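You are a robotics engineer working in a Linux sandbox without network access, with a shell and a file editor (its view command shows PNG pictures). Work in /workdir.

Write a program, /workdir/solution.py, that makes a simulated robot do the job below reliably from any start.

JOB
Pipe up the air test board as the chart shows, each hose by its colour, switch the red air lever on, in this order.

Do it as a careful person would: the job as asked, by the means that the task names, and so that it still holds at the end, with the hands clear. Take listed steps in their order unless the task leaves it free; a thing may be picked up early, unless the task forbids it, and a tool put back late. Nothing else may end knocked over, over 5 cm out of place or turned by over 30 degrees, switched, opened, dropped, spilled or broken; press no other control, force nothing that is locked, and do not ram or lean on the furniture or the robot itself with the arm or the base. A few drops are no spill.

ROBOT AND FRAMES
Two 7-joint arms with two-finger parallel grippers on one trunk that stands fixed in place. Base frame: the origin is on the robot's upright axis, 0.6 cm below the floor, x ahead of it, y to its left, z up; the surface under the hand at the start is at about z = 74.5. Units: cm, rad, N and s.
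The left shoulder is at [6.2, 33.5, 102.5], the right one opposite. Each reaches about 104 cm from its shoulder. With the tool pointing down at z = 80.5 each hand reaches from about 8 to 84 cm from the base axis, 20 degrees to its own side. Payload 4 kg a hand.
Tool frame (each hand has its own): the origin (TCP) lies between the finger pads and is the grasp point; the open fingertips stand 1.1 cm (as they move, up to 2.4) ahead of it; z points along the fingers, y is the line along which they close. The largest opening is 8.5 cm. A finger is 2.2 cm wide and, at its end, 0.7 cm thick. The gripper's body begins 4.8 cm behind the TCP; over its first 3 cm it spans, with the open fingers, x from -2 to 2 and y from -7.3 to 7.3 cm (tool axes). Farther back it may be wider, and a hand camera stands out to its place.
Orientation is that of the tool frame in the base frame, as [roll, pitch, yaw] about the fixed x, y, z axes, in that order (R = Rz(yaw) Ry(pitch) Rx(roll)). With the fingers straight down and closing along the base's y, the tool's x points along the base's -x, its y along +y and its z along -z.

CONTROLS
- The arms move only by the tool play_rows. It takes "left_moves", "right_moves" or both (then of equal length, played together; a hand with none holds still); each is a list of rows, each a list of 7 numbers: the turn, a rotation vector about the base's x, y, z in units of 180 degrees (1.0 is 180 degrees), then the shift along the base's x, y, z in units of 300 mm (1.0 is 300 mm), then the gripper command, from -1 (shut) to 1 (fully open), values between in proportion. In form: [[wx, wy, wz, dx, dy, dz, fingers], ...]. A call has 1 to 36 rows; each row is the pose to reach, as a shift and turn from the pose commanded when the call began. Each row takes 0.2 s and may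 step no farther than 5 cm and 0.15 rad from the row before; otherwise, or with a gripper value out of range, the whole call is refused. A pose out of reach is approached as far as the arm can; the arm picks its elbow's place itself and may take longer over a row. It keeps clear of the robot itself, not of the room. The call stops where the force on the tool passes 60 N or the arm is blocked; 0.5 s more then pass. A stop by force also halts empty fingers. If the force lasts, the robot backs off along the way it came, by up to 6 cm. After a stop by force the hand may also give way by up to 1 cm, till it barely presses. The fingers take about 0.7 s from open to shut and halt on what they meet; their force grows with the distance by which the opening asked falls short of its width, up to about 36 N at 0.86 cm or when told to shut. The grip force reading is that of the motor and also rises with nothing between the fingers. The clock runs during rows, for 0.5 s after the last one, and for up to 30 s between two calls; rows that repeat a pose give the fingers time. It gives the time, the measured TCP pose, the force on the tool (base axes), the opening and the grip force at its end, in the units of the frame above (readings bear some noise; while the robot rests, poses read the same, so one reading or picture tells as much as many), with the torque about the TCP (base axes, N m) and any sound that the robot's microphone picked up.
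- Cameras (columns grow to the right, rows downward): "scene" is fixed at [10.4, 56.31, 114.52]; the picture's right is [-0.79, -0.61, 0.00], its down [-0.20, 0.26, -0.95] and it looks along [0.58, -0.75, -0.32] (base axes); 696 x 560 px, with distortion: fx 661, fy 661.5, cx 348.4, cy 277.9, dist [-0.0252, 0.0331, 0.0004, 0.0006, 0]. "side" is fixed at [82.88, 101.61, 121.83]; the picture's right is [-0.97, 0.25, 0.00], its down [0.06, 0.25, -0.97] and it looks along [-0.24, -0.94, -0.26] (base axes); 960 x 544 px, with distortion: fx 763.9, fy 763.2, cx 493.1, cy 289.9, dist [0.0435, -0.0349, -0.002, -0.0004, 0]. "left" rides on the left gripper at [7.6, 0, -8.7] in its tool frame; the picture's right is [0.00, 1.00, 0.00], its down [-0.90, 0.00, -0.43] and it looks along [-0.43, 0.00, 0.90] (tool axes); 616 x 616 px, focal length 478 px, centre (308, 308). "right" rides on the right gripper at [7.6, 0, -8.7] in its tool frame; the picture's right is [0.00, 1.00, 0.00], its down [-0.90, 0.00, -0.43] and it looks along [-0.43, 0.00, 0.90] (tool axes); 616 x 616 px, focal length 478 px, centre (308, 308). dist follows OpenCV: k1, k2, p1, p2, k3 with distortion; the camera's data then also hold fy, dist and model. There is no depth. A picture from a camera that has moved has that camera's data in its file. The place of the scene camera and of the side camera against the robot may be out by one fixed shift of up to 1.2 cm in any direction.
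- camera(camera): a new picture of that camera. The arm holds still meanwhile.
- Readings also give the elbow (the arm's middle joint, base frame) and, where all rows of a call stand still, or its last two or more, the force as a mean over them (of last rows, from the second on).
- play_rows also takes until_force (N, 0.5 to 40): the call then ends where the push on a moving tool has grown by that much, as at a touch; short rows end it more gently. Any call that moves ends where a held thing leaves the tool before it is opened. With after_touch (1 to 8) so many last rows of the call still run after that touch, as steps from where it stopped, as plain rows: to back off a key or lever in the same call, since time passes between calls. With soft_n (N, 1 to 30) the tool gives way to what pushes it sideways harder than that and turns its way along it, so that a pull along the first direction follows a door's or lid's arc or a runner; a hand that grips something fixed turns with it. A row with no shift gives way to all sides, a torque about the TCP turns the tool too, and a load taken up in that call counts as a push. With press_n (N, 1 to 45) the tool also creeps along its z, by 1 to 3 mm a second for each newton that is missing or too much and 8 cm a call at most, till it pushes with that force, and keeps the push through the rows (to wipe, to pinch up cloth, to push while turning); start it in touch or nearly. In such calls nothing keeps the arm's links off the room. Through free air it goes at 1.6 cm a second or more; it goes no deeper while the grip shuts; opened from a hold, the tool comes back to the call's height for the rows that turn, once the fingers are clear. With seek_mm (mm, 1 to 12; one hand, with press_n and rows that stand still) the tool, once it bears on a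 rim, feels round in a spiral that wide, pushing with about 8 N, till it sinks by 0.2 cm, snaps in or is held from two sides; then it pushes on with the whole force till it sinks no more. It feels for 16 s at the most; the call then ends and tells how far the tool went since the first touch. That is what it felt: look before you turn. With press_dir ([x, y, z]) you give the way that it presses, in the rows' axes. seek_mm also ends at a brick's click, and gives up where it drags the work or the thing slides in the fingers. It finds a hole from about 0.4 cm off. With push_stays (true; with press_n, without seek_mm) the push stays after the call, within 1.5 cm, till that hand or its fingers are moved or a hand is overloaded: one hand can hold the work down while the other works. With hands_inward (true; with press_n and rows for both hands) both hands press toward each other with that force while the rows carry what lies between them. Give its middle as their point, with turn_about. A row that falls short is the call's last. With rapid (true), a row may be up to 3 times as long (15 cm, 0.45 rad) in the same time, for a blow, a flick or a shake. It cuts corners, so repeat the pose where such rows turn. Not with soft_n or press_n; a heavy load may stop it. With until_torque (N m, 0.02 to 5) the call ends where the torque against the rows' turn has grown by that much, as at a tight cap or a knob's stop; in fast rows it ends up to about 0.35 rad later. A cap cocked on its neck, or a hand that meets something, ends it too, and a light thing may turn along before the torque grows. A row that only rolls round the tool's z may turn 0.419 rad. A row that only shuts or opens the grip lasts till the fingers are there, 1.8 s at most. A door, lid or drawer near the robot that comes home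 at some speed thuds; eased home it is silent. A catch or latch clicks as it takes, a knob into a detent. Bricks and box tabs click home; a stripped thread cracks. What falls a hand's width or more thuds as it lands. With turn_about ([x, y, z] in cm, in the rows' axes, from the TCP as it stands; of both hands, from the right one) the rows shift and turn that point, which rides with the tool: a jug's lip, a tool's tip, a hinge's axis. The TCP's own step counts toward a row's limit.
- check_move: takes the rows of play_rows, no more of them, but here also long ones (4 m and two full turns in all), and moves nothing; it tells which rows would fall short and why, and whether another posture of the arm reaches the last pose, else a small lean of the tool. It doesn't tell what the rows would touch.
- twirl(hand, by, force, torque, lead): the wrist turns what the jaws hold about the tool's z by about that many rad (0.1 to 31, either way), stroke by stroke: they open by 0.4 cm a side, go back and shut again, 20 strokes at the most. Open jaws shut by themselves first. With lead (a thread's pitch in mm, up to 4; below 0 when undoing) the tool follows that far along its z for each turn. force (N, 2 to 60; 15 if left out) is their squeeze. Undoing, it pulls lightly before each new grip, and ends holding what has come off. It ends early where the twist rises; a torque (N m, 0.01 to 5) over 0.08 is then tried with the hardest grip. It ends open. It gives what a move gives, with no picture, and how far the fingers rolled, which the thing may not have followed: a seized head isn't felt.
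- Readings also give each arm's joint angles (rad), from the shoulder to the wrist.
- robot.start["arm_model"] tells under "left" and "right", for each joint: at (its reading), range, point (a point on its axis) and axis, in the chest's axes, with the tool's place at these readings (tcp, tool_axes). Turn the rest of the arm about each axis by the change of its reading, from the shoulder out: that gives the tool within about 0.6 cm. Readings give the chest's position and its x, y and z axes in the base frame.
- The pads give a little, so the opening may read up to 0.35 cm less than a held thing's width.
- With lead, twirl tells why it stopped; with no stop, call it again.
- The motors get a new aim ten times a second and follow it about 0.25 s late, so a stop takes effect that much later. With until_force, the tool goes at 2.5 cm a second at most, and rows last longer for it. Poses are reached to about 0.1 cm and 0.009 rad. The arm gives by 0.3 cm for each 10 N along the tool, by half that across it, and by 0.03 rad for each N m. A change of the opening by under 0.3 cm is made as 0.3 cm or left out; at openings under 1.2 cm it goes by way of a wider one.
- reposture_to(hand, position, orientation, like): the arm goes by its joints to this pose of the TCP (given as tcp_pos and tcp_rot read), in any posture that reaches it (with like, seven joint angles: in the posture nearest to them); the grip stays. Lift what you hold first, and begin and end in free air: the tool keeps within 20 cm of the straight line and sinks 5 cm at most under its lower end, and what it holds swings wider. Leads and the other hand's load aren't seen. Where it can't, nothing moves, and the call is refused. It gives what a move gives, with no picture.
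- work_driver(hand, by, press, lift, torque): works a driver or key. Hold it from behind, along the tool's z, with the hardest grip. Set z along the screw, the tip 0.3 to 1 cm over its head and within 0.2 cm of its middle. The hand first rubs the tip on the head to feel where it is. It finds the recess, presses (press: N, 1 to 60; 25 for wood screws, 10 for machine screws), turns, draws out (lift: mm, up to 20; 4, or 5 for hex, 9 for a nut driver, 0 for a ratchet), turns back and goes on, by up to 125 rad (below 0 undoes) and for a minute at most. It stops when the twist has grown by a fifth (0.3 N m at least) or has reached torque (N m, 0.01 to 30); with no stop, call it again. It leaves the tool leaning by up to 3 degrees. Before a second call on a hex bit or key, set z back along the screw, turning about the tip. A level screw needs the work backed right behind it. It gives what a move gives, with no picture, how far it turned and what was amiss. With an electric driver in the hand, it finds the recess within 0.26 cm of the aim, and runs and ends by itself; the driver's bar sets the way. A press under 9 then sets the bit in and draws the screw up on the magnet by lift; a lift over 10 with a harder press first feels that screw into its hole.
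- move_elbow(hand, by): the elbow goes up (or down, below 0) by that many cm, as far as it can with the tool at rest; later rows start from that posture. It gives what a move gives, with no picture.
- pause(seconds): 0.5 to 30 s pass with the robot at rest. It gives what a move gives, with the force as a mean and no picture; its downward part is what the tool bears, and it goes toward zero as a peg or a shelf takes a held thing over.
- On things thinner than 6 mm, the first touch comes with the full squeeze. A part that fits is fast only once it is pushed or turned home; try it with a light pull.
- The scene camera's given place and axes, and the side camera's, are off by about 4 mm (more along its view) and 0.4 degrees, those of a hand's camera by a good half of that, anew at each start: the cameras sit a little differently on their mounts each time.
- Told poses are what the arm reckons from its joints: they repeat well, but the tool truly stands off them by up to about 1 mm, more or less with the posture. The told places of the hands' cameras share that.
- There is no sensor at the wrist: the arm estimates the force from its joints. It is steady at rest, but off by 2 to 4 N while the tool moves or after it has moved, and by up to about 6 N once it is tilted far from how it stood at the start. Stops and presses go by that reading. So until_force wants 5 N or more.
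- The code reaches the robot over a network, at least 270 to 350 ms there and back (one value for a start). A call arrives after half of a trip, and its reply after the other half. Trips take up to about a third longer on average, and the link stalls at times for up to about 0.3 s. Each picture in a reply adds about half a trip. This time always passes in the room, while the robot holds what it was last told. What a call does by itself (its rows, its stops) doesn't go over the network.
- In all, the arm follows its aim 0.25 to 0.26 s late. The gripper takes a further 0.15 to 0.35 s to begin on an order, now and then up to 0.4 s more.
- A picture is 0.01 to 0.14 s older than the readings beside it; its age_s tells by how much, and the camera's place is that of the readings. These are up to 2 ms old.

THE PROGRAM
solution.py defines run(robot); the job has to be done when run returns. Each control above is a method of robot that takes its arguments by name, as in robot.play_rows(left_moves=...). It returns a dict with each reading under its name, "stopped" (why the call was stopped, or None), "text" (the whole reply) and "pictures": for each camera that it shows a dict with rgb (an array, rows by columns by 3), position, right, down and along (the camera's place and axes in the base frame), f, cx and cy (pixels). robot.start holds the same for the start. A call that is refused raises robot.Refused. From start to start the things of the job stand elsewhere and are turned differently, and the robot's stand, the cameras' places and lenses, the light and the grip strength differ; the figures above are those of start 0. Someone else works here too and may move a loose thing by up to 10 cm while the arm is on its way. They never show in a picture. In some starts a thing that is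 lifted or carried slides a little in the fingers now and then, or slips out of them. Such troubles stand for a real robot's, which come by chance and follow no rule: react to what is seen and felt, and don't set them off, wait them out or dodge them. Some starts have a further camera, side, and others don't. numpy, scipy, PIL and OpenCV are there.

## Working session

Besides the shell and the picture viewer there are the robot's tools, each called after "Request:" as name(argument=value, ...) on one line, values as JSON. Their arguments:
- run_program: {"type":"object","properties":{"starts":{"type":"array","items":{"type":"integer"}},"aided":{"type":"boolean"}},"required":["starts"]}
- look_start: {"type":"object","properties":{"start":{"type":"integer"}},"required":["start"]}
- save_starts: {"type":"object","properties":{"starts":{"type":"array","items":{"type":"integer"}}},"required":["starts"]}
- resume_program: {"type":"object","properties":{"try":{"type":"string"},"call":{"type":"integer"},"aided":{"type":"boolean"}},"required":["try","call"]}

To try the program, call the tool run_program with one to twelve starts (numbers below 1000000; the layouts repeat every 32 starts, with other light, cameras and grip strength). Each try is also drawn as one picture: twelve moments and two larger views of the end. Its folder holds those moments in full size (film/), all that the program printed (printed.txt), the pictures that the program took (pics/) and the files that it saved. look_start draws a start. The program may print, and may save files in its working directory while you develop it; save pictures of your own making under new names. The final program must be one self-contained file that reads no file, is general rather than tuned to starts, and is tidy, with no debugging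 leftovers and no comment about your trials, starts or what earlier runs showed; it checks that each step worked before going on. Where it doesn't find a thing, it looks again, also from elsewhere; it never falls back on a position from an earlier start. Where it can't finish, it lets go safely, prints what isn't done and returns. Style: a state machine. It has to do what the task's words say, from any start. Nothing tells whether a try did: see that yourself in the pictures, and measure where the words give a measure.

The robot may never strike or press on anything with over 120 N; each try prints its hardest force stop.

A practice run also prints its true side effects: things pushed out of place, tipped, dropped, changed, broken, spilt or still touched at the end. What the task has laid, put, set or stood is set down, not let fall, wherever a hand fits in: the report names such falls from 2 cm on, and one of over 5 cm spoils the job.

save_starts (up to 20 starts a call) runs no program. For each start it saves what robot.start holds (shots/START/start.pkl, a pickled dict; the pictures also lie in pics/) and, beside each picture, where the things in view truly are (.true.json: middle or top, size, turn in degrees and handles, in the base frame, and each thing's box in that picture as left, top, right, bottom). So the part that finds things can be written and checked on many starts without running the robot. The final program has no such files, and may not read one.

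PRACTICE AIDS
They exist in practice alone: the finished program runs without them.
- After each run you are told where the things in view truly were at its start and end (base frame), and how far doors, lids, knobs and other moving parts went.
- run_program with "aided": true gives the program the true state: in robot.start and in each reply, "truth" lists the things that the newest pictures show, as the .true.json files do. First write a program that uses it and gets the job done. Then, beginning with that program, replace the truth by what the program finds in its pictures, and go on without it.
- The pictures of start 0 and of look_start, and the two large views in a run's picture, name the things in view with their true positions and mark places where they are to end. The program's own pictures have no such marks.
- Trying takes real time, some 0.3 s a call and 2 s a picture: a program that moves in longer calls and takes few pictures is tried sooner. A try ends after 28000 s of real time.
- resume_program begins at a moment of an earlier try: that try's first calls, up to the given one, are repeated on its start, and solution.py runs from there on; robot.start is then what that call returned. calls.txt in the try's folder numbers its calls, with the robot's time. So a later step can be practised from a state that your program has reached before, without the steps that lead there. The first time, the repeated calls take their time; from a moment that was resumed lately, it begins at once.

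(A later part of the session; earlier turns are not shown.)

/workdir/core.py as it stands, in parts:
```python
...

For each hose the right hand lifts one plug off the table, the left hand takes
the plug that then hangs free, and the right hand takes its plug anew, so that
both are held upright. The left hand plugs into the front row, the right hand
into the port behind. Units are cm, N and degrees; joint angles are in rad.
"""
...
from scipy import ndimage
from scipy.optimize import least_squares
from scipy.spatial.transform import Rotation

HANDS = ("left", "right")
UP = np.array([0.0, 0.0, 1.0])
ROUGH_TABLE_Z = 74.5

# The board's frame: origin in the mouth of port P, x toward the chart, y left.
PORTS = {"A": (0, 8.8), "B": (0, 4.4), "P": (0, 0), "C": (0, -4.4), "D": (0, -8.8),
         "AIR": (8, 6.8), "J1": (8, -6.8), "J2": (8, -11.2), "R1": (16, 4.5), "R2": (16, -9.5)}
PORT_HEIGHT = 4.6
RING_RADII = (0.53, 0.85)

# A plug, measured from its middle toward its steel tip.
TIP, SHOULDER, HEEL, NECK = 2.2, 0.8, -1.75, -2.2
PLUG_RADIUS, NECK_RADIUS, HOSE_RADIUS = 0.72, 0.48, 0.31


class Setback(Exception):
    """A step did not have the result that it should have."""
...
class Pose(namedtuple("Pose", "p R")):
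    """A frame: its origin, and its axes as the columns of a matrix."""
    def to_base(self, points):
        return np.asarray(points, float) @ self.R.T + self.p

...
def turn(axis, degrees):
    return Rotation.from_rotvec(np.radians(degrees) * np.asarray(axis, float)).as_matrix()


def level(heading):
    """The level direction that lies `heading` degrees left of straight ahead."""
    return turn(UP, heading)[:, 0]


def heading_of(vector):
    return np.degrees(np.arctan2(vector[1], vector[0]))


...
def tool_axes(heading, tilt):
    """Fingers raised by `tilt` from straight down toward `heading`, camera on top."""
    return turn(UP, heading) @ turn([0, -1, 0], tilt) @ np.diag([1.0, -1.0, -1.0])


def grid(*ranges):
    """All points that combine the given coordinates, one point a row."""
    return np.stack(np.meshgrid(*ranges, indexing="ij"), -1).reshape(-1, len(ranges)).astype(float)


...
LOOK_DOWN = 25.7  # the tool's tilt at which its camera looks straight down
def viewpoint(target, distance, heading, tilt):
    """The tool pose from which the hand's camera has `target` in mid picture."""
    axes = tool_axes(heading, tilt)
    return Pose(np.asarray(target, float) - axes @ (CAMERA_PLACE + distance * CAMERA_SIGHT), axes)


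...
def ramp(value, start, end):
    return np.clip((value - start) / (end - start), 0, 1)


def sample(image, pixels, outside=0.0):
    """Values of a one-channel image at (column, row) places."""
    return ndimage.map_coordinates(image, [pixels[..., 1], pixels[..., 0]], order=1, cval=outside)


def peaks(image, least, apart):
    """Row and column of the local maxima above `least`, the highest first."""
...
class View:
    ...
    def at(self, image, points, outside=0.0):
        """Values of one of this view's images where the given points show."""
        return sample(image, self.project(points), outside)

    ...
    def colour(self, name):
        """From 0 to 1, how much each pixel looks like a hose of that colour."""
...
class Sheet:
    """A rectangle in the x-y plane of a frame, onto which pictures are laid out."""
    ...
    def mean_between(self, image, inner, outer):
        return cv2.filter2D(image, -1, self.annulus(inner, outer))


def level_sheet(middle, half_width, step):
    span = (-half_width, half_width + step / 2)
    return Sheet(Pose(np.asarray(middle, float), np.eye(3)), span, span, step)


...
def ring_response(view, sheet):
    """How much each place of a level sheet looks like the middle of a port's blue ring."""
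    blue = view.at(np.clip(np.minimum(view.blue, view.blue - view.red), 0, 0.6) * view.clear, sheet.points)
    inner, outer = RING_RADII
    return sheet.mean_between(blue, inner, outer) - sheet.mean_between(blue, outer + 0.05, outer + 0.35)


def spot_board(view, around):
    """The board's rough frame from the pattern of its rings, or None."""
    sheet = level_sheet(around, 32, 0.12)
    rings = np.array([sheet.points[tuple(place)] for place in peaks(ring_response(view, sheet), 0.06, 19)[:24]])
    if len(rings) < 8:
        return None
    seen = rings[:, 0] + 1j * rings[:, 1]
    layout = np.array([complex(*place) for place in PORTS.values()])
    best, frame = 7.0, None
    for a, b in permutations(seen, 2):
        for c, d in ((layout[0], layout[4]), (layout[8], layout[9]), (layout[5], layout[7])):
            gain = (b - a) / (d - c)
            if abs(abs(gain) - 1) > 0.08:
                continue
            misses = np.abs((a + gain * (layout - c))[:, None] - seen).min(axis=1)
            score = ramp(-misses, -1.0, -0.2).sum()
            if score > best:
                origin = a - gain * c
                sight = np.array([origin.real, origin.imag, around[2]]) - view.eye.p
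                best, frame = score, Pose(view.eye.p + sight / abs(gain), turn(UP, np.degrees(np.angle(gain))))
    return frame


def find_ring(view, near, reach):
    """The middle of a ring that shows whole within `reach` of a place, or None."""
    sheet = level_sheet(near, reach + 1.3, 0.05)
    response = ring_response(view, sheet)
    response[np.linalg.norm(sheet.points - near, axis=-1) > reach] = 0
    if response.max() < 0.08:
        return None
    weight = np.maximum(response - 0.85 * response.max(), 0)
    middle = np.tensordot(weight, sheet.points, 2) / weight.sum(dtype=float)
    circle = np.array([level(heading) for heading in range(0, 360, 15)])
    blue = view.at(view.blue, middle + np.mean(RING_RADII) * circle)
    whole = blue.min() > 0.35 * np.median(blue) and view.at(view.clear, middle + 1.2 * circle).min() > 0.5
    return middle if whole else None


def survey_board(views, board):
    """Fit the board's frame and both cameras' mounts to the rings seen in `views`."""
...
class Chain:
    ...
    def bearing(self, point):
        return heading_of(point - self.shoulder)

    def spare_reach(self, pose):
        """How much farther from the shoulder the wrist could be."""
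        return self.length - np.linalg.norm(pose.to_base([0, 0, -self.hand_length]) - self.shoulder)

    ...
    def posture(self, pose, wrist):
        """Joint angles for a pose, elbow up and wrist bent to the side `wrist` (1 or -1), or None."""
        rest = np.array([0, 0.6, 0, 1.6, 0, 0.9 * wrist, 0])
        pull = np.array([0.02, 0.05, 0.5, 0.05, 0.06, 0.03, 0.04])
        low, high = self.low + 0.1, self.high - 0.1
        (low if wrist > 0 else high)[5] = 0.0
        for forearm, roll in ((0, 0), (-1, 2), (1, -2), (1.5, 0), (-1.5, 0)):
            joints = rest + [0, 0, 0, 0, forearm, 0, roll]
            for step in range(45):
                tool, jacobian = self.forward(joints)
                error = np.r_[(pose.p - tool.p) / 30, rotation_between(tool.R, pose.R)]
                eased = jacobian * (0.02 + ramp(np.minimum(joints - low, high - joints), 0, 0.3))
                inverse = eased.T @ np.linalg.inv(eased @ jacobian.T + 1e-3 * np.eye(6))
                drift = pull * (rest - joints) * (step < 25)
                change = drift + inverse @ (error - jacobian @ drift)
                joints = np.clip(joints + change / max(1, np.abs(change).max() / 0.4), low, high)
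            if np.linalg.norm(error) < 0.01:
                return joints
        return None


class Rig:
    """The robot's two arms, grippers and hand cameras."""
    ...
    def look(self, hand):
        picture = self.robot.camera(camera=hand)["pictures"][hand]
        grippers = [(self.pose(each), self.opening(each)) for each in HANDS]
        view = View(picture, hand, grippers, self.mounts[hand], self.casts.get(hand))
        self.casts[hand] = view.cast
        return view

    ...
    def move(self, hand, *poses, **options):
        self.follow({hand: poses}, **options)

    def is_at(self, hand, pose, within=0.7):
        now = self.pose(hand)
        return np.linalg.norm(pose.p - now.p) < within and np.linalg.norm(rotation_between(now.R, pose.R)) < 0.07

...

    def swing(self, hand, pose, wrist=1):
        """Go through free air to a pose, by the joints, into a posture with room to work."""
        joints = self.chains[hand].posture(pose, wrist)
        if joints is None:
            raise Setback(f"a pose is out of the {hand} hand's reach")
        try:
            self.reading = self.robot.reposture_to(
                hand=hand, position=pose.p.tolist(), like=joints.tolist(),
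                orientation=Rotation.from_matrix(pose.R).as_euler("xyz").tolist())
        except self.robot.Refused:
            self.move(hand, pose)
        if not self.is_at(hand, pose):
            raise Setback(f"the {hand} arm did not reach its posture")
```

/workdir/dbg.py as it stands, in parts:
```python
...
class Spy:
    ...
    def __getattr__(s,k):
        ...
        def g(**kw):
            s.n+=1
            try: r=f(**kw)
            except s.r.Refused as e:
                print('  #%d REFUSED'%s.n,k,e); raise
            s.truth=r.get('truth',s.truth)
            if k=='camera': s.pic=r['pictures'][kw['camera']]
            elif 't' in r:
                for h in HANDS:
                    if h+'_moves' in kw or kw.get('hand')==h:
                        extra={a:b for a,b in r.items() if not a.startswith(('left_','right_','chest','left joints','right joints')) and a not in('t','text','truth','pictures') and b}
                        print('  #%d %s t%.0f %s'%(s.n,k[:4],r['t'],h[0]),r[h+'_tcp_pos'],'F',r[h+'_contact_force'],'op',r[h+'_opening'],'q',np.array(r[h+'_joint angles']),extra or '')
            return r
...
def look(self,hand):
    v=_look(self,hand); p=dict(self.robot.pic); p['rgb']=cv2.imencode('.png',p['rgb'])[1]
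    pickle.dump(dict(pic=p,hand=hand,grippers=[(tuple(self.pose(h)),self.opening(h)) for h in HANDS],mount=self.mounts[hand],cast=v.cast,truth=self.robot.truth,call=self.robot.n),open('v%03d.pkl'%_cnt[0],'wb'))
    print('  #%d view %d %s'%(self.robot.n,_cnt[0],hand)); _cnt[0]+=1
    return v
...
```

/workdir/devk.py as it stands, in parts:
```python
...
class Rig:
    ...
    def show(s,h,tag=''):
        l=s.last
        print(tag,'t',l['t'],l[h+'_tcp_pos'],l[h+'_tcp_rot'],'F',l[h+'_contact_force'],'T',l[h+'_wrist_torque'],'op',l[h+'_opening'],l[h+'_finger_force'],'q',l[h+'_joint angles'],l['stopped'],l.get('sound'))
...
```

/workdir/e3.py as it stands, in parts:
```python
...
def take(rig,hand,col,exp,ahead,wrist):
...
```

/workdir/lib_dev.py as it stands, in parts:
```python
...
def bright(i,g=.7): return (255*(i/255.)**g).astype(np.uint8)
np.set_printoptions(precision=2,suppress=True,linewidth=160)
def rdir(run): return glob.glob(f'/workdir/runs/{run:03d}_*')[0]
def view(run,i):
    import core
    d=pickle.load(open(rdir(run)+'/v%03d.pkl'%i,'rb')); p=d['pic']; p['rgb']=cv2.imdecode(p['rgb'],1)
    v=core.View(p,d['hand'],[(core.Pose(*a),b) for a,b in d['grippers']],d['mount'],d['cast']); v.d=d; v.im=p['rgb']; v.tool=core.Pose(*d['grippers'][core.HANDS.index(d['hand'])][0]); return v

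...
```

View /workdir/v/a.png

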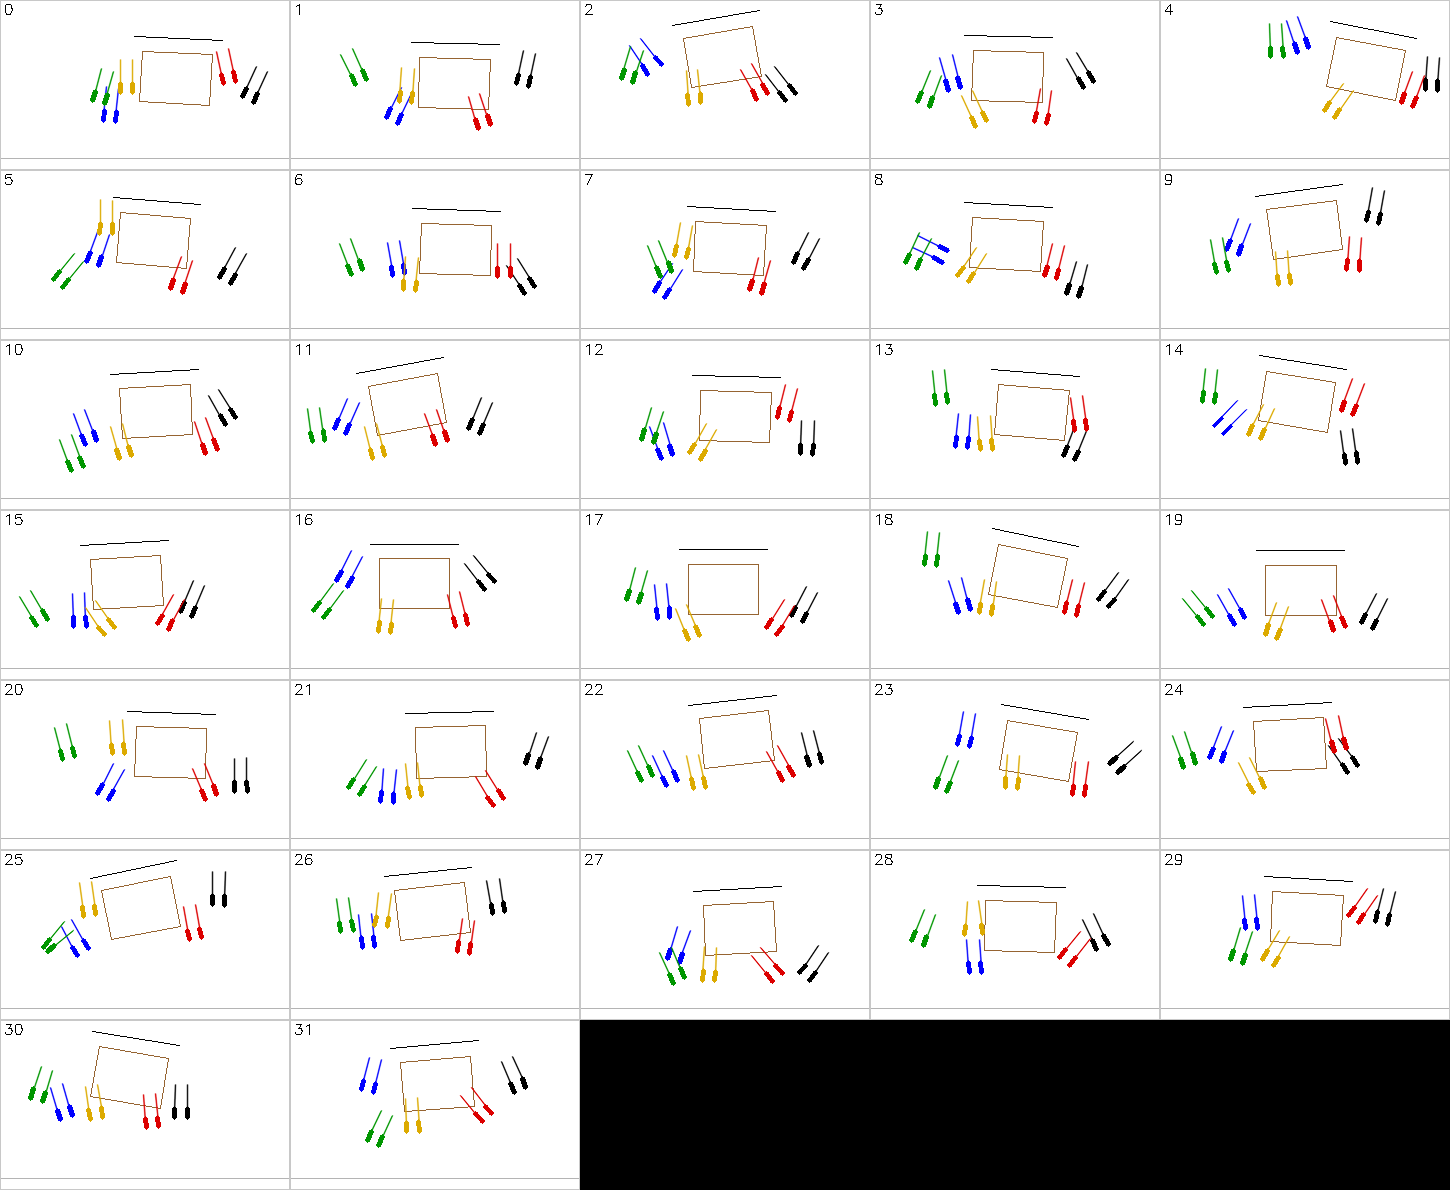

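```bash
cd /workdir
python3 - <<'E'
import re
p='src/a_head.py'; s=open(p).read()
s=s.replace('''For each hose the right hand lifts one plug off the table, the left hand takes
the plug that then hangs free, and the right hand takes its plug anew, so that
both are held upright. The left hand plugs into the front row, the right hand
into the port behind. Units are cm, N and degrees; joint angles are in rad.''','''For each hose one hand lifts a plug off the table, the other hand takes the
plug that then hangs free, and the first hand takes its plug anew, so that both
are held upright. The left hand plugs into the nearer port, the right hand into
the farther one. Units are cm, N and degrees; joint angles are in rad.''')
s=s.replace("from scipy.optimize import least_squares","from scipy.optimize import least_squares, linear_sum_assignment")
s=s.replace('''HANDS = ("left", "right")
''','''HANDS = ("left", "right")
OTHER = {"left": "right", "right": "left"}
OUTWARD = {"left": 1, "right": -1}
COLOURS = ("yellow", "blue", "green", "red", "black")
''')
s=s.replace('''RING_RADII = (0.53, 0.85)
''','''RING_RADII = (0.53, 0.85)
PLATE = ((-3.4, 19.4), (-16, 16), (-PORT_HEIGHT, -3.4))
BLOCKS = (((-1.8, 1.8), (-12.3, 12.3), (-3.4, 0)), ((6, 10.1), (-13, -3.4), (-3.4, 0)),
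          ((6, 10), (5.1, 14.2), (-3.4, 0)), ((14, 18), (-11.2, 10.1), (-3.4, 0)),
          ((7, 13.6), (9.8, 11.2), (0, 2.3)))
LEVER_PIVOT = (8, 10.5, 0)
CHART_FOOT, CHART_SLOPE = (26, 0, -PORT_HEIGHT), 60
''')
open(p,'w').write(s)
p='src/c_board.py'; s=open(p).read()
a=s.index('def spot_board'); b=s.index('def find_ring')
s=s[:a]+'''def match_ports(places, scale, slack):
    """Where port P lies among (x, y) places, and the layout's turn and scale, as complex numbers."""
    seen = np.array([complex(*place[:2]) for place in places])
    layout = np.array([complex(*place) for place in PORTS.values()])
    best, match = 6.5, None
    for a, b in permutations(seen, 2):
        for c, d in ((layout[0], layout[4]), (layout[8], layout[9]), (layout[5], layout[7])):
            gain = (b - a) / (d - c)
            if abs(abs(gain) / scale - 1) < slack:
                misses = np.abs((a + gain * (layout - c))[:, None] - seen).min(axis=1) / scale
                score = ramp(-misses, -1.0, -0.2).sum()
                if score > best:
                    best, match = score, (a - gain * c, gain)
    return match


def spot_board(view, around):
    """The board's rough frame from the pattern of its rings, or None."""
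    sheet = level_sheet(around, 32, 0.12)
    rings = peaks(ring_response(view, sheet), 0.06, 19)[:24]
    match = match_ports([sheet.points[tuple(ring)] for ring in rings], 1.0, 0.08)
    if match is None:
        return None
    origin, gain = match
    sight = np.array([origin.real, origin.imag, around[2]]) - view.eye.p
    return Pose(view.eye.p + sight / abs(gain), turn(UP, np.degrees(np.angle(gain))))


'''+s[b:]
s+='''def chart_frame(board):
    """The chart's frame: x up its face, y to the left."""
    return Pose(board.to_base(CHART_FOOT), board.R @ turn([0, -1, 0], CHART_SLOPE))


def fixtures(board):
    """Corner points of the blocks on the board and of the chart."""
    return [board.to_base(grid(*block)) for block in BLOCKS] + [
        chart_frame(board).to_base(grid((0, 30), (-21, 21), (0,)))]


def read_chart(view, board):
    """The two ports that each colour's line joins in the chart's plan of the board, or None."""
    sheet = Sheet(chart_frame(board), (-2, 30), (-23, 23), 0.1)
    light = view.at(np.log(np.maximum(view.light, 0.5)), sheet.points)
    paper = cv2.morphologyEx(light, cv2.MORPH_CLOSE, np.ones((6, 6), np.uint8))
    response = sheet.mean_between(paper, 0, 1.15) - sheet.mean_between(light, 1.3, 1.7)
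    discs = np.array(peaks(response, 0.08, 21)[:20])
    match = match_ports(discs, 0.875 / sheet.step, 0.15)
    if match is None:
        return None
    origin, gain = match
    inks = [view.at(view.colour(colour), sheet.points) for colour in COLOURS]
    spokes = np.array([[level(heading)[:2] * radius / sheet.step for radius in (1.55, 1.7, 1.85)]
                       for heading in range(0, 360, 5)])
    lines = []
    for place in PORTS.values():
        disc = discs[np.argmin(np.abs(discs @ [1, 1j] - origin - gain * complex(*place)))]
        lines.append(np.repeat([sample(ink, (disc + spokes)[..., ::-1]).mean(axis=1).max() for ink in inks], 2))
    ports, ends = linear_sum_assignment(lines, maximize=True)
    if np.array(lines)[ports, ends].min() < 0.3:
        return None
    return {colour: [name for name, end in zip(PORTS, ends) if COLOURS[end // 2] == colour] for colour in COLOURS}


def lever_angle(view, board):
    """How far the red lever is turned from off (0) toward on (90), or None where it does not show."""
    angles = np.arange(-20, 111)
    top = grid(np.arange(1.0, 5.0, 0.25), np.arange(-0.6, 0.61, 0.2), (1.7,))
    red = view.colour("red")
    fits = np.array([view.at(red, board.to_base(LEVER_PIVOT + top @ turn(UP, angle).T)).mean() for angle in angles])
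    return np.average(angles, weights=np.maximum(fits - 0.7 * fits.max(), 0)) if fits.max() > 0.6 else None


'''
open(p,'w').write(s)
p='src/e_arms.py'; s=open(p).read()
a=s.index('    def swing(')
s=s[:a]+'''    def reaches(self, hand, pose, wrist=1):
        return self.chains[hand].posture(pose, wrist) is not None

    def swing(self, hand, *choices, wrist=1):
        """Go through free air, by the joints, to the first of some poses that the arm can take."""
        for pose in choices:
            joints = self.chains[hand].posture(pose, wrist)
            if joints is None:
                continue
            try:
                self.reading = self.robot.reposture_to(
                    hand=hand, position=pose.p.tolist(), like=joints.tolist(),
                    orientation=Rotation.from_matrix(pose.R).as_euler("xyz").tolist())
            except self.robot.Refused:
                self.move(hand, pose)
            if self.is_at(hand, pose):
                return
        raise Setback(f"a pose is out of the {hand} hand's reach")


'''
s=s.replace('''        rest = np.array([0, 0.6''','''        if self.spare_reach(pose) < 2.5:
            return None
        rest = np.array([0, 0.6''')
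open(p,'w').write(s)
E
cat > src/g_job.py <<'E'
# ---------------------------------------------------------------- the job

# The side to which each wrist is bent while the hand works from the side.
SIDE_ON = {"left": -1, "right": 1}
# Heading and tilt of the views from which the board is measured.
SURVEY_VIEWS = {"right": ((10, 30), (45, 40), (80, 57)), "left": ((-75, 50), (-45, 65), (0, 57))}
# Places, in the board's frame, around which hoses are looked for.
LOOKOUTS = ((-6, 22), (-6, -22), (-2, 40), (-2, -38), (-6, 0), (10, 28), (10, -28), (-18, 18), (-18, -18))

Hose = namedtuple("Hose", "colour ports")


class Job:
    """The state machine. Each state is a method that returns the next state."""

    def __init__(self, robot):
        self.rig = Rig(robot)
        self.board = None
        self.table_z = ROUGH_TABLE_Z
        self.hoses = None
        self.lookouts = list(LOOKOUTS)

    def park(self, hand):
        side = OUTWARD[hand]
        pose = Pose(np.array([40, 44 * side, self.table_z + 32]), tool_axes(-20 * side, 15))
        if not self.rig.is_at(hand, pose, within=3):
            self.rig.swing(hand, pose)

    def look_down(self, target, distance):
        """A view from above, by the hand on the target's side."""
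        hand = "left" if target[1] > 0 else "right"
        self.park(OTHER[hand])
        heading = self.rig.chains[hand].bearing(target)
        self.rig.swing(hand, *(viewpoint(target, distance, heading, LOOK_DOWN + more) for more in (0, 12, 25, -15)))
        return self.rig.look(hand)

    def survey(self):
        """Find the board, then measure it and the hands' cameras against each other."""
        for y in (-8, 18, -35):
            around = np.array([62, y, ROUGH_TABLE_Z + PORT_HEIGHT])
            rough = spot_board(self.look_down(around, 42), around)
            if rough:
                break
        else:
            raise Setback("the board is not in sight")
        middle, views = rough.to_base([6, -1, 0]), []
        for hand, angles in SURVEY_VIEWS.items():
            self.park(OTHER[hand])
            for heading, tilt in angles:
                self.rig.swing(hand, *(viewpoint(middle, 29, heading + aside, tilt - steeper)
                                       for steeper in (0, 15) for aside in (0, -15, 15, -30, 30)), wrist=SIDE_ON[hand])
                views.append(self.rig.look(hand))
        self.board, self.rig.mounts = survey_board(views, rough)
        self.table_z = self.board.p[2] - PORT_HEIGHT

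    def read(self):
        """Read off the chart which ports each hose joins; they are piped up from left to right."""
        middle, yaw = chart_frame(self.board).to_base([6, 5, 0]), heading_of(self.board.R[:, 0])
        for hand in HANDS:
            self.park(OTHER[hand])
            self.rig.swing(hand, *(viewpoint(middle, 38, yaw + aside, 75) for aside in (0, -15, 15, -30, 30)),
                           wrist=SIDE_ON[hand])
            chart = read_chart(self.rig.look(hand), self.board)
            if chart:
                hoses = [Hose(colour, dict(zip(HANDS, ports))) for colour, ports in chart.items()]
                self.hoses = sorted(hoses, key=lambda hose: -PORTS[hose.ports["right"]][1])
                return
        raise Setback("the chart cannot be read")
E
cat > e4.py <<'E'
def run(robot):
    job=Job(Spy(robot)); job.rig.robot.verbose=False
    try:
        job.survey(); print('BOARD',job.board.p,heading_of(job.board.R[:,0])); pickle.dump((tuple(job.board),job.rig.mounts),open('state.pkl','wb'))
        job.read(); print([(h.colour,*h.ports.values()) for h in job.hoses])
    except Setback as e: print('SETBACK',e)
    if job.board:
        for l in (0,2,1):
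            job.look_down(job.board.to_base([*LOOKOUTS[l],-3.9]),42)
    print('t',job.rig.reading['t'])
E
python3 - <<'E'
p='/workdir/dbg.py'; s=open(p).read()
s=s.replace("np.set_printoptions","_log=open('log.txt','w')\ndef log(*a): print(*a,file=_log,flush=True)\nnp.set_printoptions",1)
s=s.replace("print('  #%d %s t","log('  #%d %s t").replace("print('  #%d view","log('  #%d view")
s=s.replace("print('  #%d REFUSED'%s.n,k,e); raise","print('  #%d REFUSED'%s.n,k,str(e)[:150]); log('  #%d REFUSED'%s.n,k,e,kw if k!='play_rows' else ''); raise")
open(p,'w').write(s)
E
sh build.sh e4.py && python3 - <<'E'
from lib_dev import *
from core import *
B=Pose(np.array([53.4, -18.01, 79.25]),np.array([[0.9975, 0.0706, 0.0], [-0.0706, 0.9975, 0.0], [0.0, 0.0, 1.0]]))
for i in (4,9): print(read_chart(view(6,i),B))
print(spot_board(view(6,0),np.array([62,-10,79.1])),[lever_angle(view(6,i),B) for i in range(9)])
E
```

```text
None
None
Pose(p=array([ 53.39, -17.98,  79.66]), R=array([[ 1.  ,  0.08,  0.  ],
       [-0.08,  1.  ,  0.  ],
       [ 0.  ,  0.  ,  1.  ]])) [np.float64(-0.10152755206199329), np.float64(2.111005649895922), np.float64(3.016269299952126), np.float64(2.3709515096800873), None, np.float64(-2.029623248071839), None, np.float64(3.511541071014435), np.float64(7.270535021499734)]
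```

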